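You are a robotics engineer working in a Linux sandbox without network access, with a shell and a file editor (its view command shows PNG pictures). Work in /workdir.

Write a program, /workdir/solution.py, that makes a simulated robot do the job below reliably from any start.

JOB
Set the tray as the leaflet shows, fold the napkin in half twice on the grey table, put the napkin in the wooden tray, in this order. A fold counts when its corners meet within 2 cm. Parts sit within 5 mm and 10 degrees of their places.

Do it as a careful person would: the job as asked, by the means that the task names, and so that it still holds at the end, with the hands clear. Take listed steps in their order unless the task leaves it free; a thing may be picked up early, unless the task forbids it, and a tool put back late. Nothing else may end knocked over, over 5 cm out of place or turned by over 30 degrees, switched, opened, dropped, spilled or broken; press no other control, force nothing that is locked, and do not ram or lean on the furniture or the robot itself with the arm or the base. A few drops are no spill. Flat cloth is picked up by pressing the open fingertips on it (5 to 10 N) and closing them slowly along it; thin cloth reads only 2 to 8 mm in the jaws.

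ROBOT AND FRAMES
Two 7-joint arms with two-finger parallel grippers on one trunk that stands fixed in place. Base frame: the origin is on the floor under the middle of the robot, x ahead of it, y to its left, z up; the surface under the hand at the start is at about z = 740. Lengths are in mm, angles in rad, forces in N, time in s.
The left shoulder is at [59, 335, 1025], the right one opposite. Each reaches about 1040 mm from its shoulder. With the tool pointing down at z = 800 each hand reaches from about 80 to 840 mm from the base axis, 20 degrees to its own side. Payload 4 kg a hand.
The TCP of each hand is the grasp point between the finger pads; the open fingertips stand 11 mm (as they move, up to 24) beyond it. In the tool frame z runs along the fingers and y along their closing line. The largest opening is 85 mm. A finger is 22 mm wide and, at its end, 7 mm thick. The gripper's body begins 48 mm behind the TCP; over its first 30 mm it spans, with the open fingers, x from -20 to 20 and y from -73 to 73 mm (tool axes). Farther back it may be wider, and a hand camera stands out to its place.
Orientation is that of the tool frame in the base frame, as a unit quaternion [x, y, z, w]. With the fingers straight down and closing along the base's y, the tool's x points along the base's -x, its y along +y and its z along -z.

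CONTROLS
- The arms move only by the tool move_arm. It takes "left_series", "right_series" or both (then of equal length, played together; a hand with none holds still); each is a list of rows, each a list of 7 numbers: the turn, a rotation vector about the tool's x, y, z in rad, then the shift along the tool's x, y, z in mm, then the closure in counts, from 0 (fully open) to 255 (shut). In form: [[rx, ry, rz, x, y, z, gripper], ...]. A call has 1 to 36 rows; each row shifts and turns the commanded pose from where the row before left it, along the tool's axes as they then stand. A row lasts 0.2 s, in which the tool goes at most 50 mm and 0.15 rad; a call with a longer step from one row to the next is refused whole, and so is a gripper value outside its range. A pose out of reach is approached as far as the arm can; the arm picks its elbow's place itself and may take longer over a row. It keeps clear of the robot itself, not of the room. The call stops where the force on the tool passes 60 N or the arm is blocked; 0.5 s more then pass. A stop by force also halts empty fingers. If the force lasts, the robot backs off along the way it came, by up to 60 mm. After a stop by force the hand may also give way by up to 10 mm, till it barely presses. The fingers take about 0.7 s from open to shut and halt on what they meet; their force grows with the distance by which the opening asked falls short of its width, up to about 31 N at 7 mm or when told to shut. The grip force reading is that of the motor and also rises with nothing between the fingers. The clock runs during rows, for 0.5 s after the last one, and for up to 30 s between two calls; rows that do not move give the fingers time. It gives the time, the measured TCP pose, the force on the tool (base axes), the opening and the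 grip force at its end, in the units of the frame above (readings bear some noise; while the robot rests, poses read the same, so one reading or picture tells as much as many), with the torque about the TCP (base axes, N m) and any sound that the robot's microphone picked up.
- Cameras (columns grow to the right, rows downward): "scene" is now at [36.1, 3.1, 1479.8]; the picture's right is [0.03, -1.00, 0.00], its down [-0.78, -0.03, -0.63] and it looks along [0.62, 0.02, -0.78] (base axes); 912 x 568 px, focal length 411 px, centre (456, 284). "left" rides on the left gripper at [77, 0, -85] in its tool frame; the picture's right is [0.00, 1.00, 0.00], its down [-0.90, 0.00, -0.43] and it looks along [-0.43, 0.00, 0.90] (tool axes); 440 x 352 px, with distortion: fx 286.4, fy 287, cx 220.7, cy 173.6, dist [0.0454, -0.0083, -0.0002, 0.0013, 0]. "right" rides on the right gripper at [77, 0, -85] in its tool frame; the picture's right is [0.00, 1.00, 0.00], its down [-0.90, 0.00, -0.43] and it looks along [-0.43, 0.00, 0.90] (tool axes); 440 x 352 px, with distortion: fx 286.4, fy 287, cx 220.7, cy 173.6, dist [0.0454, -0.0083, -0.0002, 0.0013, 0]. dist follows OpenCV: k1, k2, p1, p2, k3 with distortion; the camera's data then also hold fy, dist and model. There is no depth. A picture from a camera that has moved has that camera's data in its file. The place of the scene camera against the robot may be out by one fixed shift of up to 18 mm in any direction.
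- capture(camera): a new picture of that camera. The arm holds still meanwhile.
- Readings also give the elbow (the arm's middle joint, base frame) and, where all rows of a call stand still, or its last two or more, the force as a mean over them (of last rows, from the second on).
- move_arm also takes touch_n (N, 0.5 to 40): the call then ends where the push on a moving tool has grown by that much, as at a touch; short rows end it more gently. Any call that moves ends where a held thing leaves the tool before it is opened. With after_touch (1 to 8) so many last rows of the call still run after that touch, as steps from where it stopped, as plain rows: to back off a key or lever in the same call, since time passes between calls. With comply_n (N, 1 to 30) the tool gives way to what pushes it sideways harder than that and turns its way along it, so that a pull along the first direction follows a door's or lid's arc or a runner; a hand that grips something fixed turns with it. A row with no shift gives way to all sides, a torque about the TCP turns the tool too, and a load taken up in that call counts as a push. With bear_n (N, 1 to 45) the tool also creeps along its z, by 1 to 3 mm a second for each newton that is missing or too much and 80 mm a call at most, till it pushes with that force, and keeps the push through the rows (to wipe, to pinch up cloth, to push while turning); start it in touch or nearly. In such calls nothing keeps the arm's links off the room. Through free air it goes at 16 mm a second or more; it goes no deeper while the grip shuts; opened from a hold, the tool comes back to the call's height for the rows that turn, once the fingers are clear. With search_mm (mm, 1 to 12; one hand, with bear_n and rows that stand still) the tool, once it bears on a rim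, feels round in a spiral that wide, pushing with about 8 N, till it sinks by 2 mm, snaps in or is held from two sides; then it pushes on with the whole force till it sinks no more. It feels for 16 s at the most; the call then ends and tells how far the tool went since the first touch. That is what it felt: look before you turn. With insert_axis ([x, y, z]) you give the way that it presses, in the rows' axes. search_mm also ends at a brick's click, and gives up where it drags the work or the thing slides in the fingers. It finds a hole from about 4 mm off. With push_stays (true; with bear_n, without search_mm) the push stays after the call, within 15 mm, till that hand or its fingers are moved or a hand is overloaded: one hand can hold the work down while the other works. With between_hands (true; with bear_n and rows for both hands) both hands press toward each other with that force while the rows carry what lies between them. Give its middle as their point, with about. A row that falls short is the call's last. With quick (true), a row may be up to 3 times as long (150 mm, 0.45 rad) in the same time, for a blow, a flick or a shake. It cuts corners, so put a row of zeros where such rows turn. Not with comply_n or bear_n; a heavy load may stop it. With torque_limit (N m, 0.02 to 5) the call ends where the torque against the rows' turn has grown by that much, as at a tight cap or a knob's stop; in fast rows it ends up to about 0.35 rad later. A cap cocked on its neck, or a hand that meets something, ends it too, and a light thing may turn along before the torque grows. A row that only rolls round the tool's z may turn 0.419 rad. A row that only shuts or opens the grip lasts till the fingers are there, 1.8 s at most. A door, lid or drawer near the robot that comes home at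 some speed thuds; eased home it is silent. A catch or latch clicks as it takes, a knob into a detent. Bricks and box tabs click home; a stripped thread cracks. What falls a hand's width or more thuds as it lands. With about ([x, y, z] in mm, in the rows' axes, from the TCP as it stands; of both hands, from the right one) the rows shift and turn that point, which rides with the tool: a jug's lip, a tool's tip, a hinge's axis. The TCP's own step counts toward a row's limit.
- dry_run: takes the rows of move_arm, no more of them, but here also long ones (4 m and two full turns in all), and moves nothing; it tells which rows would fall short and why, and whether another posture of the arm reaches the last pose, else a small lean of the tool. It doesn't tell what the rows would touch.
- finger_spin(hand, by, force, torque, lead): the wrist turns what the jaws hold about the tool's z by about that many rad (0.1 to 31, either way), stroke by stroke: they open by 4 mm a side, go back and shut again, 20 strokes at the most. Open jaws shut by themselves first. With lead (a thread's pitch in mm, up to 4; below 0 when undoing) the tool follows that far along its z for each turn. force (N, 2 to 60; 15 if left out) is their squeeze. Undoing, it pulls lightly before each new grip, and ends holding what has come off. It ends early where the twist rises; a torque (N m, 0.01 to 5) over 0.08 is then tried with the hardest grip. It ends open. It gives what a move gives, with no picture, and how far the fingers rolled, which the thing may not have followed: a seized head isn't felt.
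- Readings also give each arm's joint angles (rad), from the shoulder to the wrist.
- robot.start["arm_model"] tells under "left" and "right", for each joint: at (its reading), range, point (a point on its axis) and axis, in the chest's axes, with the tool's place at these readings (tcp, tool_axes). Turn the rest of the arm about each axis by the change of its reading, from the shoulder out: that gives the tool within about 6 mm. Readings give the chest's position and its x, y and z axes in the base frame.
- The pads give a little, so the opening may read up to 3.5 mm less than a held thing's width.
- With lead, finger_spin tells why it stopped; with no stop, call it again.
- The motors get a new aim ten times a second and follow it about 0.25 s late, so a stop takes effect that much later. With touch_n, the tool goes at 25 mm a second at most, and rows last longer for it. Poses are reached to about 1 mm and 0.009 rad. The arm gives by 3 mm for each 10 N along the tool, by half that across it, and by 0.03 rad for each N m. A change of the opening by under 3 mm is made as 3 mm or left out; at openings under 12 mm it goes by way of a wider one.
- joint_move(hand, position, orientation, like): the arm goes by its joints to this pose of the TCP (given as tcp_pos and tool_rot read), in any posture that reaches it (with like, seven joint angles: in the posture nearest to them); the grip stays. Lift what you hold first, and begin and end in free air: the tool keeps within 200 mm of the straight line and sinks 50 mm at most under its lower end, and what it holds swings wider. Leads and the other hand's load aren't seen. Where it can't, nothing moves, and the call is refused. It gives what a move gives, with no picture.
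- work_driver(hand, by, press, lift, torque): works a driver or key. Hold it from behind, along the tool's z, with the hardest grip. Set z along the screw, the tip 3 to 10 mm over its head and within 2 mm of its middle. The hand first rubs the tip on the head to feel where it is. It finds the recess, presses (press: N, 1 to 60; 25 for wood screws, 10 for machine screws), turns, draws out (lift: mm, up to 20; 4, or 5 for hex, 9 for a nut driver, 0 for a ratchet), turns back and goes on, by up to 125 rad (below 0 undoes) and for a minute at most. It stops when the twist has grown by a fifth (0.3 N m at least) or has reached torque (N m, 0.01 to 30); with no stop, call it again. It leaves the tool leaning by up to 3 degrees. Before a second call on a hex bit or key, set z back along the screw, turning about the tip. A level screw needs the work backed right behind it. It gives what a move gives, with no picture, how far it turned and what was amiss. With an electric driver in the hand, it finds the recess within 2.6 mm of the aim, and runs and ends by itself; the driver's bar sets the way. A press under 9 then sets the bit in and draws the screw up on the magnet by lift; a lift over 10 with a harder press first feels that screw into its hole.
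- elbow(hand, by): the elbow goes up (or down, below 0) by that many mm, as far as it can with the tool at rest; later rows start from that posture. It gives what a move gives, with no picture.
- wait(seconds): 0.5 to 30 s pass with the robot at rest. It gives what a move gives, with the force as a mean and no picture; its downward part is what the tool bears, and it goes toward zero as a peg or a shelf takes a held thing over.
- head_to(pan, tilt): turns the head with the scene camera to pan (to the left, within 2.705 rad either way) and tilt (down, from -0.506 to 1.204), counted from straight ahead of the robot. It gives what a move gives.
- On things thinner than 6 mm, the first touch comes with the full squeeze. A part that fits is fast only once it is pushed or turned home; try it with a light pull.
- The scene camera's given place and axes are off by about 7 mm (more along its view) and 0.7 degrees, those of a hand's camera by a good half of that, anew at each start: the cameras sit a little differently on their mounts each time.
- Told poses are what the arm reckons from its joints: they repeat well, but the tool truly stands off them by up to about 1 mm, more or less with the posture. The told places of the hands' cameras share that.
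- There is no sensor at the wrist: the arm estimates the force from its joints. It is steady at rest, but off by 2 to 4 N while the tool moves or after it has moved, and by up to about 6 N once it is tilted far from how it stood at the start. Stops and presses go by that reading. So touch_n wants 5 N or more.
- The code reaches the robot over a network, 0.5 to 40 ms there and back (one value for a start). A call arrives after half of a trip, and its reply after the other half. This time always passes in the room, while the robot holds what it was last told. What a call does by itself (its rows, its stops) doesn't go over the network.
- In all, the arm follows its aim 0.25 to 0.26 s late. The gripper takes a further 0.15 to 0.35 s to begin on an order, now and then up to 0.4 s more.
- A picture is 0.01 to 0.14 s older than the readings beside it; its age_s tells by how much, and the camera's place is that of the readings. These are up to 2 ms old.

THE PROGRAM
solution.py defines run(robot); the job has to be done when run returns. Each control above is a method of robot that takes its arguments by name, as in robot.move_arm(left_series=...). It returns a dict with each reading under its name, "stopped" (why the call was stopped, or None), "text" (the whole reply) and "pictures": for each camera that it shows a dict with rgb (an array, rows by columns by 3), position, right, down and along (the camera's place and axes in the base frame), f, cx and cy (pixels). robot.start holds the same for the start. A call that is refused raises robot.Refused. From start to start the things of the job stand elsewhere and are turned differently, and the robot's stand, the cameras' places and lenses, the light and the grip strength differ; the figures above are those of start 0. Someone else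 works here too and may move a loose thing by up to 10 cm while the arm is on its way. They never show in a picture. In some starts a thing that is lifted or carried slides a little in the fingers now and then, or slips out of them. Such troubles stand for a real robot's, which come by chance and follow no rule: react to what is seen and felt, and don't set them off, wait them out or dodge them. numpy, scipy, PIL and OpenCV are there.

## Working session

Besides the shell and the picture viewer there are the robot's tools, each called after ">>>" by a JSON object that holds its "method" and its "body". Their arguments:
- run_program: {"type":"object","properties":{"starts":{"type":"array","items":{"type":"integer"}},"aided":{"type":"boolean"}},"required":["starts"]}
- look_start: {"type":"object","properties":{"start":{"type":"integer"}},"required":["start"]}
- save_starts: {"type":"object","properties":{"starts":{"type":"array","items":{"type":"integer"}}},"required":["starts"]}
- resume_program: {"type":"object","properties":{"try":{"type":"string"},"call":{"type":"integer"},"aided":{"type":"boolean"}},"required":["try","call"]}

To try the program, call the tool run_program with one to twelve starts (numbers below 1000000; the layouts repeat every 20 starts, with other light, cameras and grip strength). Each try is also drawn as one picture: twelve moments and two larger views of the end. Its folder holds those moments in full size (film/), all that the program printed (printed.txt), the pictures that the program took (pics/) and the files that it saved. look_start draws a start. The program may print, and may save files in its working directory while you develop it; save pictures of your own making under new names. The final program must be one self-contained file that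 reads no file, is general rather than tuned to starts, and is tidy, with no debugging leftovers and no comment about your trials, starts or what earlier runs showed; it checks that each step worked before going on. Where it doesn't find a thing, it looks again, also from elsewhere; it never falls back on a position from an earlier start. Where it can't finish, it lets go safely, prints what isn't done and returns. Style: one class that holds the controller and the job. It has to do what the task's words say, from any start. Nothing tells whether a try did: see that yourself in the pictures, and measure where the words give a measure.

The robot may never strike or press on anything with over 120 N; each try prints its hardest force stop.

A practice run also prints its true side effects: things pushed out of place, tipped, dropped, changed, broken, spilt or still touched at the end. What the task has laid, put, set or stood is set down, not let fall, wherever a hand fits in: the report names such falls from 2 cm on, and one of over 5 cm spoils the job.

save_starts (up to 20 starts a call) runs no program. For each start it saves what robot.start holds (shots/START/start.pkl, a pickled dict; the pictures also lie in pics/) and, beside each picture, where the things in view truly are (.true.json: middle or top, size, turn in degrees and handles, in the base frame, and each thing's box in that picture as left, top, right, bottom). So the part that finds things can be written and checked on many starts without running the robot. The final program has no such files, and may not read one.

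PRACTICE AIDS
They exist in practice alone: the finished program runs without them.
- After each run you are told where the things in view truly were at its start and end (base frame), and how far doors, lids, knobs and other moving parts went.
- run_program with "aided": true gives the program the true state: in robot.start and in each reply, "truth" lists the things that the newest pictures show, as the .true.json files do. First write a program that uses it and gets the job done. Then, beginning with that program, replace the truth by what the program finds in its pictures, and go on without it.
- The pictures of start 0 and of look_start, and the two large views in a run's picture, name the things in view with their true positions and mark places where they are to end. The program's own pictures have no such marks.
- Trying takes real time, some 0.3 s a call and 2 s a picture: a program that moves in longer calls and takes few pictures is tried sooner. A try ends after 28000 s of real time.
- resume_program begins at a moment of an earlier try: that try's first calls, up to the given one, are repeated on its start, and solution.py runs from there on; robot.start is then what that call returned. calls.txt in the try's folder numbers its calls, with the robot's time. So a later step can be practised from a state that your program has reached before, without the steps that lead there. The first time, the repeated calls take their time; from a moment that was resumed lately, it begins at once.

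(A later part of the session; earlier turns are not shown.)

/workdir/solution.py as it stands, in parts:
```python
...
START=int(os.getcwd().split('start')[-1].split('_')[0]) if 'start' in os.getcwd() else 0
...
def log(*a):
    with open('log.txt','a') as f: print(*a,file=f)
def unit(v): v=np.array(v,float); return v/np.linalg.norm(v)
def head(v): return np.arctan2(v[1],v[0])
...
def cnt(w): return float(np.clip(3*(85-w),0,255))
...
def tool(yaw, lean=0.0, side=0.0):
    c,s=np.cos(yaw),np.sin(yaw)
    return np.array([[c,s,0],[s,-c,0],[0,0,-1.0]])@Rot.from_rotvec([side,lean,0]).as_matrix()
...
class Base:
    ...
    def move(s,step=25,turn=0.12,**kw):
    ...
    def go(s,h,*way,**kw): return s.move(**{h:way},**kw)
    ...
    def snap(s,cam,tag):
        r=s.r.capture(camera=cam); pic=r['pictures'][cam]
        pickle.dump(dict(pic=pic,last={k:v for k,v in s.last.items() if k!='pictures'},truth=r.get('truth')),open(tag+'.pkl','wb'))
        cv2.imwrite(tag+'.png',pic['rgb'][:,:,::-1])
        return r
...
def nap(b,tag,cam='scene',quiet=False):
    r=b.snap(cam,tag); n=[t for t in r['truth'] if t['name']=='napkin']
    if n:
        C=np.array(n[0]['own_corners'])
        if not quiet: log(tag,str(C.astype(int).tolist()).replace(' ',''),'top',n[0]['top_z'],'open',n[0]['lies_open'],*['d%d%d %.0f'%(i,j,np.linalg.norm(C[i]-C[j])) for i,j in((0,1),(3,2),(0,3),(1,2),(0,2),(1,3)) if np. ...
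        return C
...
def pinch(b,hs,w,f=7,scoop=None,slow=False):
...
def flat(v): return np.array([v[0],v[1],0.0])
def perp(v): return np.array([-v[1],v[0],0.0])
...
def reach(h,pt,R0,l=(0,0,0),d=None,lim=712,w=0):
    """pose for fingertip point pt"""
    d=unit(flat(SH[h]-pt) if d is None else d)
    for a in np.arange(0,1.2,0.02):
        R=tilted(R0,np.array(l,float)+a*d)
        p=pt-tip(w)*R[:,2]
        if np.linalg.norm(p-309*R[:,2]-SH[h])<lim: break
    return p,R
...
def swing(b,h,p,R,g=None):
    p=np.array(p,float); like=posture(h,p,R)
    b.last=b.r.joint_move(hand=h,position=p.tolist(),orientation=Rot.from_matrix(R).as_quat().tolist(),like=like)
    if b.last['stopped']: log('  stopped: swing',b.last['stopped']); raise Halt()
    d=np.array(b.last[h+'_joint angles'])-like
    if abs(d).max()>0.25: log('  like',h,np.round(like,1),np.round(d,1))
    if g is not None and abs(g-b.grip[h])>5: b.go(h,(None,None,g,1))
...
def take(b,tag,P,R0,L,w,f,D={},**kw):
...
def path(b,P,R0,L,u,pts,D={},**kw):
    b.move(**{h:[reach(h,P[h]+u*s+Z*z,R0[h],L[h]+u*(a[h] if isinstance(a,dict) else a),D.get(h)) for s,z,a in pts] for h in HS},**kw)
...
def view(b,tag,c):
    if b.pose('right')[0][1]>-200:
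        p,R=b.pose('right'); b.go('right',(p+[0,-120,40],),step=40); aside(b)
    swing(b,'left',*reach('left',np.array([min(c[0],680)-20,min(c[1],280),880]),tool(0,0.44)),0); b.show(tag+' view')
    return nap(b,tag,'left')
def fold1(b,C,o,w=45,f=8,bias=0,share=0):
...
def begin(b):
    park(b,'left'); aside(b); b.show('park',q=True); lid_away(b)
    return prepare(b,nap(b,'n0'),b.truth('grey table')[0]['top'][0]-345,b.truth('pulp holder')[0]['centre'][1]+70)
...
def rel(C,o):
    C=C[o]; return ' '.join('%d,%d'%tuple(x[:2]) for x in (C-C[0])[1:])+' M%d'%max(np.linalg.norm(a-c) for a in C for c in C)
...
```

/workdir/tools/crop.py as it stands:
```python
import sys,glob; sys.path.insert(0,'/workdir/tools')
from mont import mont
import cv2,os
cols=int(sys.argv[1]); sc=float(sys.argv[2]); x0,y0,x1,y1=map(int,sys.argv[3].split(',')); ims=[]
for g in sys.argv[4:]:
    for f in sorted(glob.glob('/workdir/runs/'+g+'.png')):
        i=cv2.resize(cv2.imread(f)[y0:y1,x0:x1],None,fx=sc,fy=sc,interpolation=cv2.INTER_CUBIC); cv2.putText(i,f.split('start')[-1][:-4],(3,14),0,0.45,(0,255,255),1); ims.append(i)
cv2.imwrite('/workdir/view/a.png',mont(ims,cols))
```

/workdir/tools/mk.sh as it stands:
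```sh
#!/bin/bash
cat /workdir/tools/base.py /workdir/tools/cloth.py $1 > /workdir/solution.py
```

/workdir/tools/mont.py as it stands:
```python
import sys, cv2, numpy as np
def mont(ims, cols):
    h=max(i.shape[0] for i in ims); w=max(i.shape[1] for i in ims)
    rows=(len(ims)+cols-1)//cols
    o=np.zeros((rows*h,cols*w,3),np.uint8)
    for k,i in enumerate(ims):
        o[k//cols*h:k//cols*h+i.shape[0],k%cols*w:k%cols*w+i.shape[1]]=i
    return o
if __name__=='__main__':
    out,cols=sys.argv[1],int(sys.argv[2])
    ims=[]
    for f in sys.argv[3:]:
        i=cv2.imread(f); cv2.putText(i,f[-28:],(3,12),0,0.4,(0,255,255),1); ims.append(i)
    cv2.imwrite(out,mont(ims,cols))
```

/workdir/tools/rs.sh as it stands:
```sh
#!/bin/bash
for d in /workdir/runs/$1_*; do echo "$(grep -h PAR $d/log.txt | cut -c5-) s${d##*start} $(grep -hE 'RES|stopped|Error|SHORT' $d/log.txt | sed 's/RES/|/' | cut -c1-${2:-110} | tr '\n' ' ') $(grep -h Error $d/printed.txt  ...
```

>>> {"method": "run_program", "body": {"starts": [0,1,3,4,6,7,8,11,12,13,14,17], "aided": true}}

```text
start 0: the program ran to its end; ended at 148 s after 50 calls; force stops 0; side effects: bt napkin is still touched; picture: runs/019_start0/film.png
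truly, at the start (base frame, mm): breakfast tray middle [717.0, -252.0, 751.0], turned 100.0 degrees; egg cup middle [463.0, -140.0, 758.0], turned 90.0 degrees; boiled egg middle [499.0, 12.0, 772.0], turned 90.0 degrees; egg cup middle [531.0, -153.0, 758.0], turned 90.0 degrees; boiled egg middle [499.0, -62.0, 772.0], turned 90.0 degrees; egg spoon middle [493.0, -227.0, 748.0], turned -84.0 degrees; egg spoon middle [472.0, -289.0, 748.0], turned 102.0 degrees; salt pot middle [469.0, -373.0, 768.0], turned -24.0 degrees; pepper pot middle [415.0, -359.0, 768.0], turned 13.0 degrees; mustard pot middle [536.0, -370.0, 757.0], turned -4.0 degrees; mustard lid middle [480.0, 159.0, 754.0], turned 70.0 degrees; napkin middle [710.0, 268.0, 740.0], its own corners [[528.0, 395.0, 741.0], [582.0, 97.0, 741.0], [882.0, 146.0, 741.0], [827.0, 444.0, 741.0]], 100% lying open; grey table top [747.0, 34.0, 740.0], turned 90.0 degrees; wooden tray top [731.0, -330.0, 748.0], turned 100.0 degrees; pulp holder middle [499.0, -25.0, 749.0], turned 90.0 degrees
truly, at the end (base frame, mm): breakfast tray middle [717.0, -252.0, 751.0], turned 100.0 degrees; egg cup middle [463.0, -140.0, 758.0], turned 90.0 degrees; boiled egg middle [499.0, 12.0, 772.0], turned 90.0 degrees; egg cup middle [531.0, -153.0, 758.0], turned 90.0 degrees; boiled egg middle [499.0, -62.0, 772.0], turned 90.0 degrees; egg spoon middle [493.0, -227.0, 748.0], turned -84.0 degrees; egg spoon middle [472.0, -289.0, 748.0], turned 102.0 degrees; salt pot middle [469.0, -373.0, 768.0], turned -24.0 degrees; pepper pot middle [415.0, -359.0, 768.0], turned 13.0 degrees; mustard pot middle [536.0, -370.0, 757.0], turned -4.0 degrees; napkin middle [589.0, 178.0, 747.0], its own corners [[653.0, 113.0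, 741.0], [649.0, 112.0, 741.0], [678.0, 122.0, 741.0], [676.0, 131.0, 741.0]], 27% lying open; grey table top [747.0, 34.0, 740.0], turned 90.0 degrees; pulp holder middle [499.0, -25.0, 749.0], turned 90.0 degrees

start 1: the program ran to its end; ended at 193 s after 75 calls; force stops 0; side effects: none; picture: runs/019_start1/film.png
truly, at the start (base frame, mm): breakfast tray middle [617.0, -150.0, 751.0], turned -84.0 degrees; egg cup middle [313.0, -157.0, 758.0], turned -179.0 degrees; boiled egg middle [379.0, 13.0, 772.0], turned 82.0 degrees; egg cup middle [415.0, -150.0, 758.0], turned -52.0 degrees; boiled egg middle [375.0, 215.0, 768.0], turned -179.0 degrees; egg spoon middle [311.0, -405.0, 748.0], turned 0.0 degrees; egg spoon middle [369.0, -254.0, 748.0], turned 91.0 degrees; salt pot middle [442.0, -372.0, 768.0], turned -102.0 degrees; pepper pot middle [362.0, -354.0, 768.0], turned 79.0 degrees; mustard pot middle [426.0, -319.0, 757.0], turned 95.0 degrees; mustard lid middle [357.0, 143.0, 754.0], turned -23.0 degrees; napkin middle [594.0, 258.0, 740.0], its own corners [[428.0, 405.0, 741.0], [447.0, 103.0, 741.0], [750.0, 117.0, 741.0], [731.0, 419.0, 741.0]], 100% lying open; grey table top [647.0, 34.0, 740.0], turned 90.0 degrees; wooden tray top [608.0, -70.0, 748.0], turned -84.0 degrees; pulp holder middle [374.0, -24.0, 749.0], turned 82.0 degrees; breakfast leaflet middle [876.0, -166.0, 873.0], turned -90.0 degrees
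truly, at the end (base frame, mm): breakfast tray middle [617.0, -150.0, 751.0], turned -84.0 degrees; egg cup middle [313.0, -157.0, 758.0], turned -179.0 degrees; egg cup middle [415.0, -150.0, 758.0], turned -52.0 degrees; egg spoon middle [311.0, -405.0, 748.0], turned 0.0 degrees; egg spoon middle [369.0, -254.0, 748.0], turned 91.0 degrees; salt pot middle [442.0, -372.0, 768.0], turned -102.0 degrees; pepper pot middle [362.0, -354.0, 768.0], turned 79.0 degrees; mustard pot middle [426.0, -319.0, 757.0], turned 95.0 degrees; napkin middle [531.0, 195.0, 743.0], its own corners [[598.0, 123.0, 741.0], [576.0, 118.0, 741.0], [582.0, 99.0, 741.0], [585.0, 101.0, 741.0]], 29% lying open; grey table top [647.0, 34.0, 740.0], turned 90.0 degrees; pulp holder middle [374.0, -24.0, 749.0], turned 82.0 degrees

start 3: the program ran to its end; ended at 203 s after 75 calls; force stops 0; side effects: none; picture: runs/019_start3/film.png
truly, at the start (base frame, mm): breakfast tray middle [603.0, -129.0, 751.0], turned -91.0 degrees; egg cup middle [537.0, -404.0, 758.0], turned 169.0 degrees; boiled egg middle [355.0, 156.0, 768.0], turned 179.0 degrees; egg cup middle [406.0, -152.0, 758.0], turned 102.0 degrees; boiled egg middle [369.0, -68.0, 772.0], turned 92.0 degrees; egg spoon middle [354.0, -217.0, 748.0], turned 82.0 degrees; egg spoon middle [395.0, -264.0, 748.0], turned -88.0 degrees; salt pot middle [369.0, -375.0, 768.0], turned -112.0 degrees; pepper pot middle [370.0, -316.0, 768.0], turned -131.0 degrees; mustard pot middle [435.0, -346.0, 757.0], turned -53.0 degrees; mustard lid middle [302.0, 87.0, 754.0], turned -159.0 degrees; napkin middle [601.0, 273.0, 740.0], its own corners [[424.0, 407.0, 741.0], [466.0, 108.0, 741.0], [768.0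, 144.0, 741.0], [726.0, 444.0, 741.0]], 100% lying open; grey table top [647.0, 34.0, 740.0], turned 90.0 degrees; wooden tray top [604.0, -49.0, 748.0], turned -91.0 degrees; pulp holder middle [368.0, -31.0, 749.0], turned 92.0 degrees; breakfast leaflet middle [853.0, -160.0, 873.0], turned -87.0 degrees
truly, at the end (base frame, mm): breakfast tray middle [601.0, -143.0, 751.0], turned -90.0 degrees; egg cup middle [537.0, -404.0, 758.0], turned 169.0 degrees; boiled egg middle [606.0, -200.0, 780.0], turned 121.0 degrees; egg cup middle [406.0, -152.0, 758.0], turned 102.0 degrees; boiled egg middle [369.0, -68.0, 772.0], turned 92.0 degrees; egg spoon middle [354.0, -217.0, 748.0], turned 82.0 degrees; egg spoon middle [395.0, -264.0, 748.0], turned -88.0 degrees; salt pot middle [369.0, -375.0, 768.0], turned -112.0 degrees; pepper pot middle [370.0, -316.0, 768.0], turned -131.0 degrees; mustard pot middle [435.0, -346.0, 757.0], turned -53.0 degrees; mustard lid middle [601.0, -277.0, 772.0], turned 138.0 degrees; napkin middle [529.0, 193.0, 745.0], its own corners [[613.0, 133.0, 741.0], [588.0, 113.0, 741.0], [615.0, 128.0, 741.0], [610.0, 146.0, 742.0]], 29% lying open; grey table top [647.0, 34.0, 740.0], turned 90.0 degrees; pulp holder middle [368.0, -31.0, 749.0], turned 92.0 degrees

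start 4: the program ran to its end; ended at 137 s after 46 calls; force stops 0; side effects: none; picture: runs/019_start4/film.png
truly, at the start (base frame, mm): breakfast tray middle [572.0, -165.0, 751.0], turned -84.0 degrees; egg cup middle [310.0, -127.0, 758.0], turned 23.0 degrees; boiled egg middle [369.0, 46.0, 772.0], turned 89.0 degrees; egg cup middle [399.0, -145.0, 758.0], turned 91.0 degrees; boiled egg middle [289.0, 62.0, 768.0], turned -154.0 degrees; egg spoon middle [369.0, -223.0, 748.0], turned -90.0 degrees; egg spoon middle [355.0, -280.0, 748.0], turned -89.0 degrees; salt pot middle [351.0, -337.0, 768.0], turned 45.0 degrees; pepper pot middle [273.0, -414.0, 768.0], turned 68.0 degrees; mustard pot middle [371.0, -397.0, 757.0], turned 17.0 degrees; mustard lid middle [305.0, 192.0, 754.0], turned 4.0 degrees; napkin middle [570.0, 256.0, 740.0], its own corners [[405.0, 405.0, 741.0], [421.0, 103.0, 741.0], [725.0, 113.0, 741.0], [709.0, 415.0, 741.0]], 100% lying open; grey table top [597.0, 34.0, 740.0], turned 90.0 degrees; wooden tray top [564.0, -86.0, 748.0], turned -84.0 degrees; pulp holder middle [368.0, 9.0, 749.0], turned 89.0 degrees; breakfast leaflet middle [828.0, -180.0, 873.0], turned -91.0 degrees
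truly, at the end (base frame, mm): breakfast tray middle [572.0, -165.0, 751.0], turned -84.0 degrees; egg cup middle [310.0, -127.0, 758.0], turned 23.0 degrees; egg cup middle [399.0, -145.0, 758.0], turned 91.0 degrees; egg spoon middle [369.0, -223.0, 748.0], turned -90.0 degrees; egg spoon middle [355.0, -280.0, 748.0], turned -89.0 degrees; salt pot middle [351.0, -337.0, 768.0], turned 45.0 degrees; mustard pot middle [371.0, -397.0, 757.0], turned 17.0 degrees; mustard lid middle [585.0, -298.0, 772.0], turned -63.0 degrees; napkin middle [529.0, 245.0, 751.0], its own corners [[579.0, 218.0, 741.0], [559.0, 129.0, 741.0], [607.0, 174.0, 741.0], [622.0, 269.0, 741.0]], 33% lying open; grey table top [597.0, 34.0, 740.0], turned 90.0 degrees; wooden tray top [564.0, -86.0, 748.0], turned -84.0 degrees; pulp holder middle [368.0, 9.0, 749.0], turned 89.0 degrees

start 6: the program ran to its end; ended at 78 s after 25 calls; force stops 0; side effects: bt napkin is still touched; picture: runs/019_start6/film.png
truly, at the start (base frame, mm): breakfast tray middle [580.0, -93.0, 751.0], turned 93.0 degrees; egg cup middle [398.0, -15.0, 758.0], turned 114.0 degrees; boiled egg middle [313.0, 108.0, 772.0], turned 85.0 degrees; egg cup middle [374.0, -98.0, 758.0], turned 99.0 degrees; boiled egg middle [306.0, 34.0, 772.0], turned 85.0 degrees; egg spoon middle [320.0, -165.0, 748.0], turned -84.0 degrees; egg spoon middle [323.0, -381.0, 748.0], turned 171.0 degrees; salt pot middle [334.0, -277.0, 768.0], turned -170.0 degrees; pepper pot middle [419.0, -211.0, 768.0], turned -90.0 degrees; mustard pot middle [393.0, -312.0, 757.0], turned 60.0 degrees; mustard lid middle [308.0, 180.0, 754.0], turned -77.0 degrees; napkin middle [512.0, 347.0, 740.0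], its own corners [[354.0, 503.0, 741.0], [357.0, 200.0, 741.0], [661.0, 197.0, 741.0], [658.0, 500.0, 741.0]], 100% lying open; grey table top [597.0, 84.0, 740.0], turned 90.0 degrees; wooden tray top [584.0, -173.0, 748.0], turned 93.0 degrees; breakfast leaflet middle [827.0, -98.0, 873.0], turned -92.0 degrees; pulp holder middle [310.0, 71.0, 749.0], turned 85.0 degrees
truly, at the end (base frame, mm): breakfast tray middle [580.0, -93.0, 751.0], turned 93.0 degrees; napkin middle [472.0, 277.0, 742.0], its own corners [[318.0, 196.0, 741.0], [325.0, 196.0, 742.0], [626.0, 212.0, 742.0], [618.0, 214.0, 741.0]], 51% lying open; grey table top [597.0, 84.0, 740.0], turned 90.0 degrees; pulp holder middle [310.0, 71.0, 749.0], turned 85.0 degrees

start 7: the program ran to its end; ended at 196 s after 73 calls; force stops 0; side effects: none; picture: runs/019_start7/film.png
truly, at the start (base frame, mm): breakfast tray middle [738.0, -137.0, 751.0], turned -88.0 degrees; egg cup middle [564.0, -81.0, 758.0], turned 61.0 degrees; boiled egg middle [480.0, 39.0, 772.0], turned 93.0 degrees; egg cup middle [471.0, -121.0, 758.0], turned 69.0 degrees; boiled egg middle [484.0, -35.0, 772.0], turned 93.0 degrees; egg spoon middle [493.0, -193.0, 748.0], turned -94.0 degrees; egg spoon middle [516.0, -247.0, 748.0], turned -89.0 degrees; salt pot middle [565.0, -369.0, 768.0], turned -133.0 degrees; pepper pot middle [497.0, -316.0, 768.0], turned 82.0 degrees; mustard pot middle [500.0, -376.0, 757.0], turned -2.0 degrees; mustard lid middle [459.0, 127.0, 754.0], turned -15.0 degrees; napkin middle [716.0, 256.0, 740.0], its own corners [[586.0, 436.0, 741.0], [538.0, 137.0, 741.0], [838.0, 84.0, 741.0], [885.0, 382.0, 741.0]], 100% lying open; grey table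 top [747.0, 34.0, 740.0], turned 90.0 degrees; wooden tray top [736.0, -57.0, 748.0], turned -88.0 degrees; pulp holder middle [482.0, 2.0, 749.0], turned 93.0 degrees
truly, at the end (base frame, mm): breakfast tray middle [738.0, -137.0, 751.0], turned -88.0 degrees; egg cup middle [564.0, -81.0, 758.0], turned 61.0 degrees; boiled egg middle [480.0, 39.0, 772.0], turned 93.0 degrees; egg cup middle [471.0, -121.0, 758.0], turned 69.0 degrees; boiled egg middle [484.0, -35.0, 772.0], turned 93.0 degrees; egg spoon middle [493.0, -193.0, 748.0], turned -94.0 degrees; egg spoon middle [516.0, -247.0, 748.0], turned -89.0 degrees; salt pot middle [565.0, -369.0, 768.0], turned -133.0 degrees; pepper pot middle [497.0, -316.0, 768.0], turned 82.0 degrees; mustard pot middle [500.0, -376.0, 757.0], turned -2.0 degrees; napkin middle [560.0, 219.0, 751.0], its own corners [[618.0, 172.0, 742.0], [601.0, 133.0, 741.0], [620.0, 131.0, 741.0], [639.0, 167.0, 741.0]], 27% lying open; pulp holder middle [482.0, 2.0, 749.0], turned 93.0 degrees

start 8: the program ran to its end; ended at 190 s after 73 calls; force stops 0; side effects: none; picture: runs/019_start8/film.png
truly, at the start (base frame, mm): breakfast tray middle [635.0, -83.0, 751.0], turned -87.0 degrees; egg cup middle [359.0, -103.0, 758.0], turned 90.0 degrees; boiled egg middle [372.0, 47.0, 772.0], turned 110.0 degrees; egg cup middle [437.0, -108.0, 758.0], turned 85.0 degrees; boiled egg middle [397.0, -23.0, 772.0], turned 110.0 degrees; egg spoon middle [410.0, -165.0, 748.0], turned -93.0 degrees; egg spoon middle [346.0, -247.0, 748.0], turned 22.0 degrees; salt pot middle [433.0, -264.0, 768.0], turned 97.0 degrees; pepper pot middle [520.0, -342.0, 768.0], turned -120.0 degrees; mustard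 pot middle [360.0, -338.0, 757.0], turned -166.0 degrees; mustard lid middle [342.0, 256.0, 754.0], turned -36.0 degrees; napkin middle [562.0, 340.0, 740.0], its own corners [[389.0, 479.0, 741.0], [422.0, 179.0, 741.0], [725.0, 207.0, 741.0], [691.0, 507.0, 741.0]], 100% lying open; grey table top [647.0, 84.0, 740.0], turned 90.0 degrees; wooden tray top [630.0, -3.0, 748.0], turned -87.0 degrees; pulp holder middle [385.0, 12.0, 749.0], turned 110.0 degrees; breakfast leaflet middle [876.0, -116.0, 873.0], turned -90.0 degrees
truly, at the end (base frame, mm): breakfast tray middle [636.0, -95.0, 751.0], turned -86.0 degrees; egg cup middle [359.0, -103.0, 758.0], turned 90.0 degrees; egg cup middle [437.0, -108.0, 758.0], turned 85.0 degrees; boiled egg middle [397.0, -23.0, 772.0], turned 110.0 degrees; egg spoon middle [410.0, -165.0, 748.0], turned -93.0 degrees; egg spoon middle [346.0, -247.0, 748.0], turned 22.0 degrees; salt pot middle [433.0, -264.0, 768.0], turned 97.0 degrees; pepper pot middle [520.0, -342.0, 768.0], turned -120.0 degrees; mustard pot middle [360.0, -338.0, 757.0], turned -166.0 degrees; napkin middle [509.0, 240.0, 744.0], its own corners [[606.0, 202.0, 741.0], [564.0, 163.0, 741.0], [586.0, 169.0, 741.0], [601.0, 190.0, 741.0]], 29% lying open; grey table top [647.0, 84.0, 740.0], turned 90.0 degrees; pulp holder middle [385.0, 12.0, 749.0], turned 110.0 degrees

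start 11: the program ran to its end; ended at 203 s after 73 calls; force stops 0; side effects: none; picture: runs/019_start11/film.png
truly, at the start (base frame, mm): breakfast tray middle [612.0, -140.0, 751.0], turned -97.0 degrees; egg cup middle [347.0, -126.0, 758.0], turned 89.0 degrees; boiled egg middle [404.0, 36.0, 772.0], turned 81.0 degrees; egg cup middle [426.0, -120.0, 758.0], turned 74.0 degrees; boiled egg middle [392.0, -37.0, 772.0], turned 81.0 degrees; egg spoon middle [368.0, -216.0, 748.0], turned -96.0 degrees; egg spoon middle [399.0, -262.0, 748.0], turned -92.0 degrees; salt pot middle [415.0, -378.0, 768.0], turned -39.0 degrees; pepper pot middle [329.0, -402.0, 768.0], turned 175.0 degrees; mustard pot middle [341.0, -324.0, 757.0], turned -32.0 degrees; mustard lid middle [350.0, 147.0, 754.0], turned -135.0 degrees; napkin middle [577.0, 242.0, 740.0], its own corners [[417.0, 396.0, 741.0], [424.0, 94.0, 741.0], [727.0, 94.0, 741.0], [721.0, 397.0, 741.0]], 100% lying open; grey table top [647.0, 34.0, 740.0], turned 90.0 degrees; wooden tray top [621.0, -60.0, 748.0], turned -97.0 degrees; pulp holder middle [398.0, 0.0, 749.0], turned 81.0 degrees; breakfast leaflet middle [870.0, -178.0, 873.0], turned -90.0 degrees
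truly, at the end (base frame, mm): breakfast tray middle [612.0, -140.0, 751.0], turned -97.0 degrees; egg cup middle [347.0, -126.0, 758.0], turned 89.0 degrees; boiled egg middle [404.0, 36.0, 772.0], turned 81.0 degrees; egg cup middle [426.0, -120.0, 758.0], turned 74.0 degrees; boiled egg middle [392.0, -37.0, 772.0], turned 81.0 degrees; egg spoon middle [368.0, -216.0, 748.0], turned -96.0 degrees; egg spoon middle [399.0, -262.0, 748.0], turned -92.0 degrees; salt pot middle [415.0, -378.0, 768.0], turned -39.0 degrees; pepper pot middle [329.0, -402.0, 768.0], turned 175.0 degrees; mustard lid middle [599.0, -274.0, 772.0], turned 168.0 degrees; napkin middle [551.0, 236.0, 751.0], its own corners [[605.0, 174.0, 741.0], [559.0, 172.0, 741.0], [601.0, 158.0, 741.0], [607.0, 203.0, 743.0]], 23% lying open; grey table top [647.0, 34.0, 740.0], turned 90.0 degrees; pulp holder middle [398.0, 0.0, 749.0], turned 81.0 degrees

start 12: the program ran to its end; ended at 145 s after 48 calls; force stops 0; side effects: none; picture: runs/019_start12/film.png
truly, at the start (base frame, mm): breakfast tray middle [616.0, -148.0, 751.0], turned -91.0 degrees; egg cup middle [341.0, -107.0, 758.0], turned 84.0 degrees; boiled egg middle [366.0, 189.0, 768.0], turned 38.0 degrees; egg cup middle [444.0, -159.0, 758.0], turned 91.0 degrees; boiled egg middle [440.0, -83.0, 772.0], turned 96.0 degrees; egg spoon middle [404.0, -214.0, 748.0], turned -88.0 degrees; egg spoon middle [410.0, -295.0, 748.0], turned -116.0 degrees; salt pot middle [348.0, -380.0, 768.0], turned -77.0 degrees; pepper pot middle [404.0, -379.0, 768.0], turned -15.0 degrees; mustard pot middle [536.0, -391.0, 757.0], turned 106.0 degrees; mustard lid middle [374.0, 94.0, 754.0], turned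 9.0 degrees; napkin middle [592.0, 283.0, 740.0], its own corners [[413.0, 415.0, 741.0], [460.0, 116.0, 741.0], [761.0, 157.0, 741.0], [714.0, 456.0, 741.0]], 100% lying open; grey table top [647.0, 34.0, 740.0], turned 90.0 degrees; wooden tray top [618.0, -68.0, 748.0], turned -91.0 degrees; pulp holder middle [436.0, -46.0, 749.0], turned 96.0 degrees; breakfast leaflet middle [883.0, -157.0, 873.0], turned -90.0 degrees
truly, at the end (base frame, mm): breakfast tray middle [616.0, -158.0, 751.0], turned -91.0 degrees; egg cup middle [341.0, -107.0, 758.0], turned 84.0 degrees; egg cup middle [444.0, -159.0, 758.0], turned 91.0 degrees; boiled egg middle [440.0, -83.0, 772.0], turned 96.0 degrees; egg spoon middle [404.0, -214.0, 748.0], turned -88.0 degrees; egg spoon middle [410.0, -295.0, 748.0], turned -116.0 degrees; salt pot middle [348.0, -380.0, 768.0], turned -77.0 degrees; pepper pot middle [404.0, -379.0, 768.0], turned -15.0 degrees; mustard pot middle [536.0, -391.0, 757.0], turned 106.0 degrees; napkin middle [542.0, 177.0, 750.0], its own corners [[549.0, 158.0, 740.0], [596.0, 101.0, 741.0], [618.0, 104.0, 741.0], [639.0, 145.0, 743.0]], 29% lying open; grey table top [647.0, 34.0, 740.0], turned 90.0 degrees; pulp holder middle [436.0, -46.0, 749.0], turned 96.0 degrees

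start 13: the program ran to its end; ended at 137 s after 46 calls; force stops 0; side effects: none; picture: runs/019_start13/film.png
truly, at the start (base frame, mm): breakfast tray middle [659.0, -137.0, 751.0], turned -92.0 degrees; egg cup middle [403.0, -153.0, 758.0], turned 93.0 degrees; boiled egg middle [409.0, 40.0, 772.0], turned 85.0 degrees; egg cup middle [490.0, -140.0, 758.0], turned 89.0 degrees; boiled egg middle [403.0, -33.0, 772.0], turned 85.0 degrees; egg spoon middle [460.0, -214.0, 748.0], turned -100.0 degrees; egg spoon middle [458.0, -293.0, 748.0], turned -97.0 degrees; salt pot middle [453.0, -369.0, 768.0], turned -73.0 degrees; pepper pot middle [386.0, -405.0, 768.0], turned -19.0 degrees; mustard pot middle [603.0, -385.0, 757.0], turned -42.0 degrees; mustard lid middle [401.0, 203.0, 754.0], turned -108.0 degrees; napkin middle [605.0, 246.0, 740.0], its own corners [[455.0, 410.0, 741.0], [442.0, 108.0, 741.0], [745.0, 89.0, 741.0], [758.0, 391.0, 741.0]], 100% lying open; grey table top [697.0, 34.0, 740.0], turned 90.0 degrees; wooden tray top [661.0, -57.0, 748.0], turned -92.0 degrees; pulp holder middle [406.0, 3.0, 749.0], turned 85.0 degrees
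truly, at the end (base frame, mm): breakfast tray middle [659.0, -137.0, 751.0], turned -92.0 degrees; egg cup middle [403.0, -153.0, 758.0], turned 93.0 degrees; egg cup middle [490.0, -140.0, 758.0], turned 89.0 degrees; boiled egg middle [403.0, -33.0, 772.0], turned 85.0 degrees; egg spoon middle [460.0, -214.0, 748.0], turned -100.0 degrees; egg spoon middle [458.0, -293.0, 748.0], turned -97.0 degrees; salt pot middle [453.0, -369.0, 768.0], turned -73.0 degrees; pepper pot middle [386.0, -405.0, 768.0], turned -19.0 degrees; mustard pot middle [603.0, -385.0, 757.0], turned -42.0 degrees; napkin middle [553.0, 220.0, 747.0], its own corners [[624.0, 197.0, 741.0], [612.0, 135.0, 741.0], [639.0, 158.0, 741.0], [655.0, 226.0, 742.0]], 31% lying open; grey table top [697.0, 34.0, 740.0], turned 90.0 degrees; pulp holder middle [406.0, 3.0, 749.0], turned 85.0 degrees

start 14: the program ran to its end; ended at 205 s after 73 calls; force stops 0; side effects: none; picture: runs/019_start14/film.png
truly, at the start (base frame, mm): breakfast tray middle [710.0, -151.0, 751.0], turned -94.0 degrees; egg cup middle [421.0, -44.0, 758.0], turned 157.0 degrees; boiled egg middle [521.0, 31.0, 772.0], turned 84.0 degrees; egg cup middle [506.0, -146.0, 758.0], turned 106.0 degrees; boiled egg middle [513.0, -42.0, 772.0], turned 84.0 degrees; egg spoon middle [471.0, -210.0, 748.0], turned -97.0 degrees; egg spoon middle [495.0, -265.0, 748.0], turned -88.0 degrees; salt pot middle [434.0, -386.0, 768.0], turned 130.0 degrees; pepper pot middle [460.0, -316.0, 768.0], turned 122.0 degrees; mustard pot middle [519.0, -330.0, 757.0], turned 90.0 degrees; mustard lid middle [477.0, 215.0, 754.0], turned -40.0 degrees; napkin middle [686.0, 256.0, 740.0], its own corners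 [[531.0, 415.0, 741.0], [528.0, 112.0, 741.0], [832.0, 104.0, 741.0], [835.0, 406.0, 741.0]], 100% lying open; grey table top [747.0, 34.0, 740.0], turned 90.0 degrees; wooden tray top [716.0, -71.0, 748.0], turned -94.0 degrees; pulp holder middle [517.0, -5.0, 749.0], turned 84.0 degrees
truly, at the end (base frame, mm): breakfast tray middle [710.0, -151.0, 751.0], turned -94.0 degrees; egg cup middle [421.0, -44.0, 758.0], turned 157.0 degrees; boiled egg middle [521.0, 31.0, 772.0], turned 84.0 degrees; egg cup middle [506.0, -146.0, 758.0], turned 106.0 degrees; boiled egg middle [513.0, -42.0, 772.0], turned 84.0 degrees; egg spoon middle [471.0, -210.0, 748.0], turned -97.0 degrees; egg spoon middle [495.0, -265.0, 748.0], turned -88.0 degrees; salt pot middle [434.0, -386.0, 768.0], turned 130.0 degrees; pepper pot middle [460.0, -316.0, 768.0], turned 122.0 degrees; mustard pot middle [519.0, -330.0, 757.0], turned 90.0 degrees; napkin middle [558.0, 185.0, 745.0], its own corners [[623.0, 97.0, 741.0], [614.0, 110.0, 741.0], [625.0, 112.0, 744.0], [618.0, 116.0, 744.0]], 27% lying open; pulp holder middle [517.0, -5.0, 749.0], turned 84.0 degrees

start 17: the program crashed; ended at 87 s after 30 calls; force stops 0; side effects: none; picture: runs/019_start17/film.png
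truly, at the start (base frame, mm): breakfast tray middle [722.0, -145.0, 751.0], turned -88.0 degrees; egg cup middle [541.0, -78.0, 758.0], turned 63.0 degrees; boiled egg middle [456.0, 61.0, 772.0], turned 94.0 degrees; egg cup middle [485.0, -376.0, 758.0], turned -67.0 degrees; boiled egg middle [460.0, -91.0, 768.0], turned -125.0 degrees; egg spoon middle [511.0, -180.0, 748.0], turned -95.0 degrees; egg spoon middle [528.0, -271.0, 748.0], turned -102.0 degrees; salt pot middle [555.0, -339.0, 768.0], turned 70.0 degrees; pepper pot middle [441.0, -313.0, 768.0], turned 86.0 degrees; mustard pot middle [671.0, -387.0, 757.0], turned 81.0 degrees; mustard lid middle [459.0, 150.0, 754.0], turned -66.0 degrees; napkin middle [691.0, 238.0, 740.0], its own corners [[545.0, 406.0, 741.0], [525.0, 104.0, 741.0], [828.0, 78.0, 741.0], [848.0, 379.0, 741.0]], 100% lying open; grey table top [747.0, 34.0, 740.0], turned 90.0 degrees; wooden tray top [719.0, -65.0, 748.0], turned -88.0 degrees; pulp holder middle [458.0, 24.0, 749.0], turned 94.0 degrees
truly, at the end (base frame, mm): breakfast tray middle [722.0, -145.0, 751.0], turned -88.0 degrees; egg cup middle [541.0, -78.0, 758.0], turned 63.0 degrees; boiled egg middle [456.0, 61.0, 772.0], turned 94.0 degrees; egg cup middle [485.0, -376.0, 758.0], turned -67.0 degrees; boiled egg middle [460.0, -91.0, 768.0], turned -125.0 degrees; egg spoon middle [511.0, -180.0, 748.0], turned -95.0 degrees; egg spoon middle [528.0, -271.0, 748.0], turned -102.0 degrees; salt pot middle [555.0, -339.0, 768.0], turned 70.0 degrees; pepper pot middle [441.0, -313.0, 768.0], turned 86.0 degrees; mustard lid middle [403.0, 240.0, 754.0], turned -51.0 degrees; napkin middle [684.0, 217.0, 750.0], its own corners [[687.0, 358.0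, 741.0], [569.0, 110.0, 741.0], [779.0, 165.0, 741.0], [744.0, 174.0, 746.0]], 43% lying open; grey table top [747.0, 34.0, 740.0], turned 90.0 degrees; wooden tray top [719.0, -65.0, 748.0], turned -88.0 degrees; pulp holder middle [458.0, 24.0, 749.0], turned 94.0 degrees
Traceback (most recent call last):
  File "solution.py", line 96, in run
    try: main(b)
         ~~~~^^^
  File "solution.py", line 326, in main
    C,u,v=fold2r(b,C,o,w=w,bias=bias)
          ~~~~~~^^^^^^^^^^^^^^^^^^^^^
  File "solution.py", line 300, in fold2r
    take(b,'f2',P,R0,L,w,f,D={'left':v,'right':-v},**kw); ws='w%.0f/%.0f'%tuple(b.last[h+'_gripper_width'] for h in HS); b.snap('right','f2grip')
    ~~~~^^^^^^^^^^^^^^^^^^^^^^^^^^^^^^^^^^^^^^^^^^^^^^^^
  File "solution.py", line 172, in take
    swing(b,'left',G['left'][0]+Z*100,G['left'][1])
    ~~~~~^^^^^^^^^^^^^^^^^^^^^^^^^^^^^^^^^^^^^^^^^^
  File "solution.py", line 132, in swing
    b.last=b.r.joint_move(hand=h,position=p.tolist(),orientation=Rot.from_matrix(R).as_quat().tolist(),like=like)
           ~~~~~~~~~~~~~~^^^^^^^^^^^^^^^^^^^^^^^^^^^^^^^^^^^^^^^^^^^^^^^^^^^^^^^^^^^^^^^^^^^^^^^^^^^^^^^^^^^^^^^^
Refused: it found no way there; nothing moved
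```

```bash
cd /workdir; tools/rs.sh 019; python3 tools/crop.py 6 1.5 120,130,320,330 '019_*/f2grip'; cp view/a.png view/b.png; python3 tools/crop.py 6 0.7 0,0,440,352 '019_start1/a[0-4]' '019_start1/aend' '019_start7/a[0-4]' '019_start7/aend' '019_start11/a[0-4]' '019_start11/aend' '019_start14/a[0-4]' '019_start14/aend'
```

```text
55 0 18 0 s0 | f1 -9,5 -8,1 | f2 w2/3 31,4 28,17 4,0 M32   stopped: stopped in row 5 (left hand): the held thing left the tool; the commanded pose is now the measured   
55 0 18 0.25 s8 | f1 -9,-1 -8,-1   SHORT right [ -1.   1. -10.] [] | f2 w4/9 24,8 34,30 38,43 M57 | a w0/0 22,6 37,27 42,39 M57  
55 8 40 0 s4 | f1 -13,16 -11,2   SHORT right [ -1.  -2. -11.] [] | f2 w5/9 48,45 63,140 20,89 M153  
55 8 40 0.2 s13 | f1 -8,0 -7,1   SHORT right [ -3.   1. -10.] [] | f2 w4/10 27,23 43,91 12,62 M100  
70 0 18 0 s1 | f1 -8,-1 -7,0 | f2 w4/4 15,-21 15,-16 -6,-1 M29 | a w0/0 6,-19 9,-17 22,5 M28  
70 0 18 0.25 s11 | f1 -9,2 -8,-1 | f2 w3/5 19,3 16,14 19,4 M21 | a w2/1 42,-14 48,31 46,2 M57  
70 8 40 0 s6   stopped: stopped in row 1 (left hand): the arm was blocked (upper arm on something outside); the commanded p  
70 8 40 0.2 s14 | f1 -7,0 -7,1   SHORT right [ -3.   1. -11.] [] | f2 w7/6 23,6 23,11 21,6 M25 | a w3/3 11,2 4,6 9,-13 M19  
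85 0 18 0 s3 | f1 -15,16 -12,1   SHORT right [ -1.   0. -10.] [] | f2 w4/4 34,10 28,28 30,17 M39 | a w0/0 27,15 22,33 25,20 M39  
85 0 18 0.25 s12 | f1 -8,0 -7,1   SHORT right [-3.  3. -9.] [] | f2 w3/10 22,3 43,44 -47,57 M90  
85 8 40 0 s7 | f1 -8,1 -8,1   SHORT left [ -2.  -6. -10.] [] | f2 w3/10 22,9 6,49 -11,35 M49 | a w0/10 19,-2 38,34 17,39 M50  
85 8 40 0.2 s17 | f1 118,248 -35,9  
```

View /workdir/view/b.png

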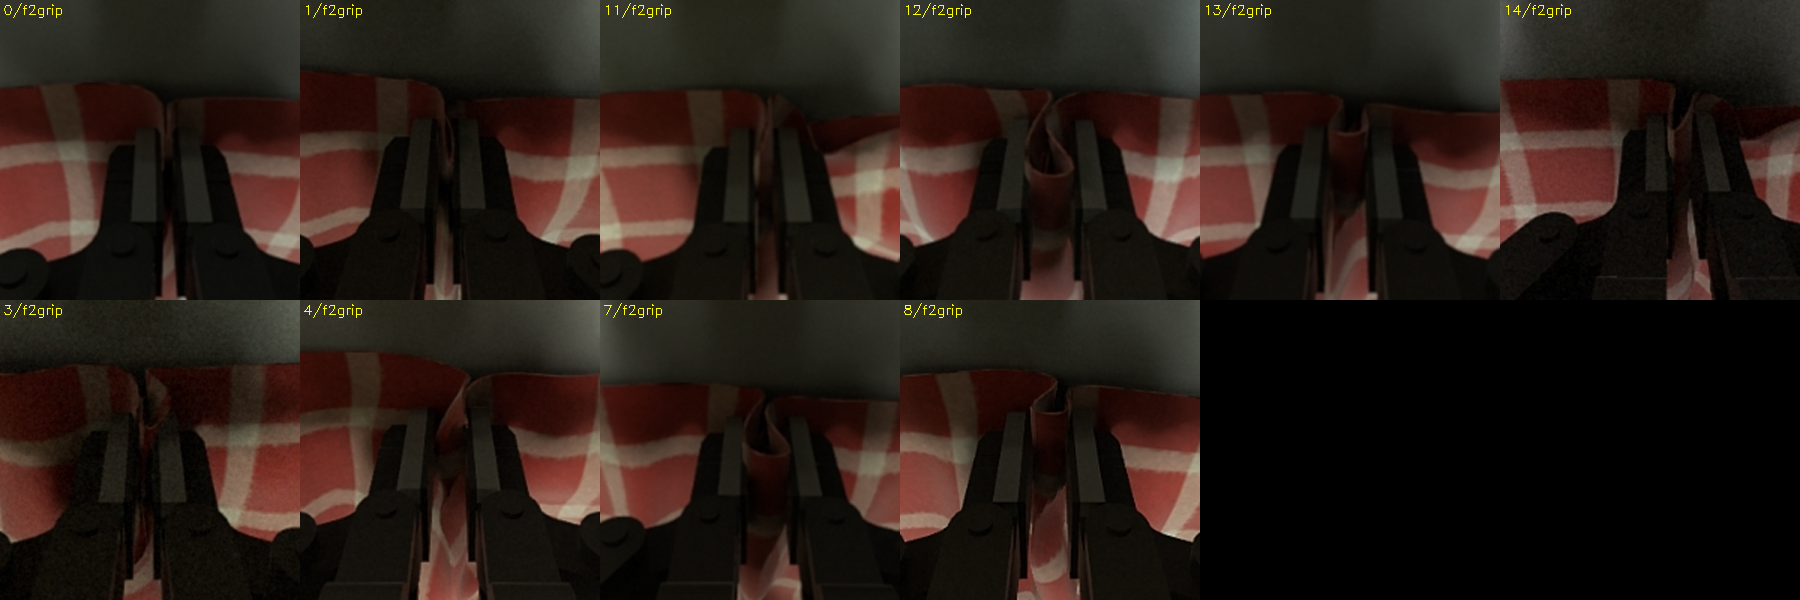

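View /workdir/view/a.png

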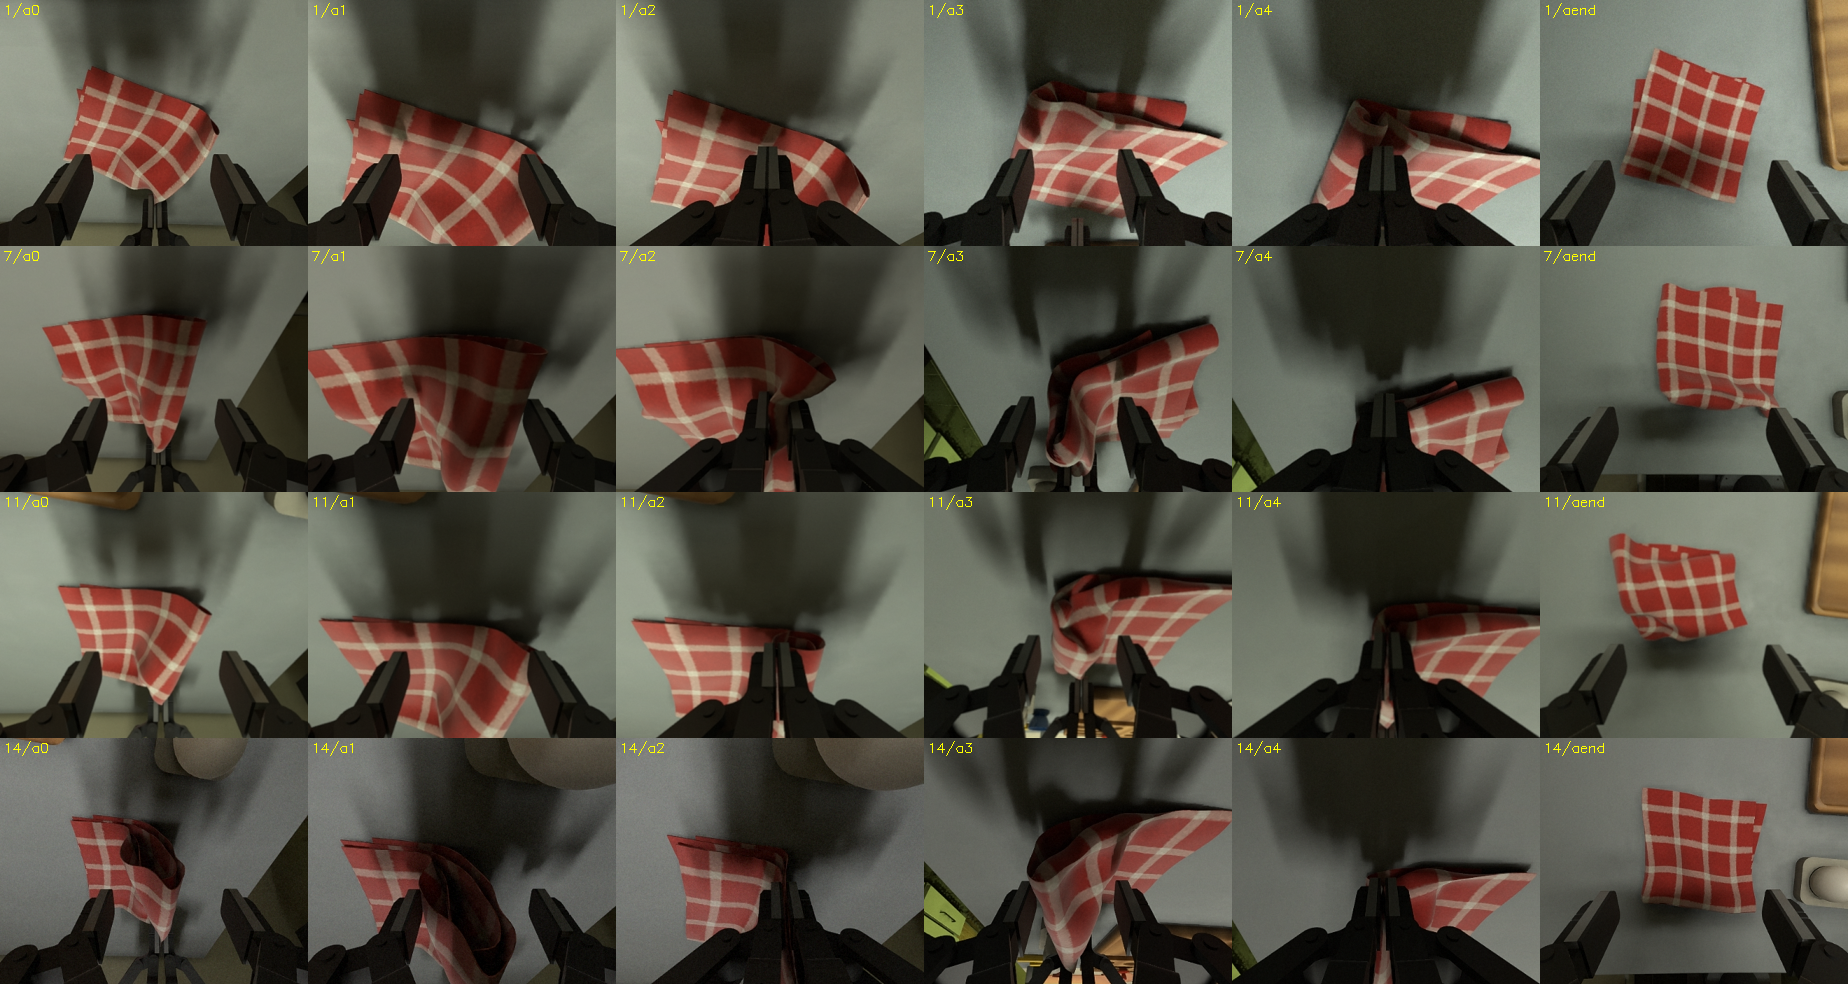

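```bash
cd /workdir; cat > exp/e14.py <<'EOF'
S=[0,1,3,4,6,7,8,11,12,13,14,17]
def classic(b,C,o,w,a,rl,drop):
    K=C[o]; near=(K[0]+K[3])/2; far=(K[1]+K[2])/2; u=unit(flat(far-near)); v=perp(u); m=flat(near)+TZ*Z+u*a; Ln=np.linalg.norm(far-near)
    P={'left':m-v*16,'right':m-v*(149-20)+u*6}
    R0={'left':tool(head(v)),'right':tool(head(-v))}; L={'left':v*0.2,'right':-v*0.2}; D={'left':v,'right':-v}
    take(b,'f2',P,R0,L,w,9,D=D); ws='w%.0f/%.0f'%tuple(b.last[h+'_gripper_width'] for h in HS); b.snap('left','g0')
    lam=a+w/2; e=Ln-a-lam
    path(b,P,R0,L,u,[(10,30,0),(60,95,0),(130,112,0)],D,step=13); Ch=nap(b,'g1','left',quiet=True)
    path(b,P,R0,L,u,[(e-50,80,rl/2),(e-12,30+drop,rl),(e,12+drop,rl)],D,step=13); b.snap('left','g2')
    b.move(**{h:[(None,None,cnt(50),1)] for h in HS}); b.snap('left','g3')
    path(b,P,R0,L,u,[(e+25,55+drop,rl),(e+25,100,0)],D,step=15)
    C1=view(b,'g4',far-u*60-v*75); log('RES',ws,rel(C1,o))
def corner(b,C,o,across):
    K=C[o]; near=(K[0]+K[3])/2; far=(K[1]+K[2])/2; u=unit(flat(far-near)); v=perp(u); m=flat(near)+TZ*Z; h='right'; w=48
    if across: P=m+u*24-v*(149+6-w/2); R0=tool(head(u)); l=np.zeros(3)
    else: P=m+u*24-v*(149-20); R0=tool(head(-v)); l=-v*0.2
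    swing(b,'left',*reach('left',m+v*10+Z*110-u*20,tool(head(v)),v*0.4),0)
    p,R=reach(h,P+Z*7,R0,l,d=-v,w=w); swing(b,h,p+Z*100,R); b.go(h,(p+Z*30,None,cnt(w)),(p,),(None,None,None,1)); pinch(b,[h],w,8); s='w%.0f'%b.last[h+'_gripper_width']
    for i,(x,z) in enumerate([(0,45),(0,85),(0,125),(-30,125),(-30,165)]):
        b.go(h,reach(h,P+u*x+Z*z,R0,l-v*0.2,d=-v),step=12); C1=nap(b,'g%d'%i,'left',quiet=True)
        if C1 is not None: C1=C1[o]-m; s+=' z%d: '%z+' '.join('%d,%d,%d'%(c@u,c@v,c[2]) for c in C1[[0,3]])
    log('RES',s); b.go(h,reach(h,P-u*30+Z*20,R0,l,d=-v),(None,None,0,1),reach(h,P-u*30+Z*100,R0,l,d=-v))
def main(b):
    k=S.index(START%20); V=[(50,18,0,0),(60,22,0.6,0),(50,18,0.3,25),(0,),(1,),(0,),(60,22,0,0),(50,14,0.6,10),(1,),(60,16,0.3,25),(0,),(1,)][k]; log('PAR',V)
    C,o=begin(b); C=fold1(b,C,o)
    (classic if len(V)>1 else corner)(b,C,o,*V)
EOF
tools/mk.sh exp/e14.py; python3 -c "import ast;ast.parse(open('solution.py').read())"
```

```text
(no output)
```

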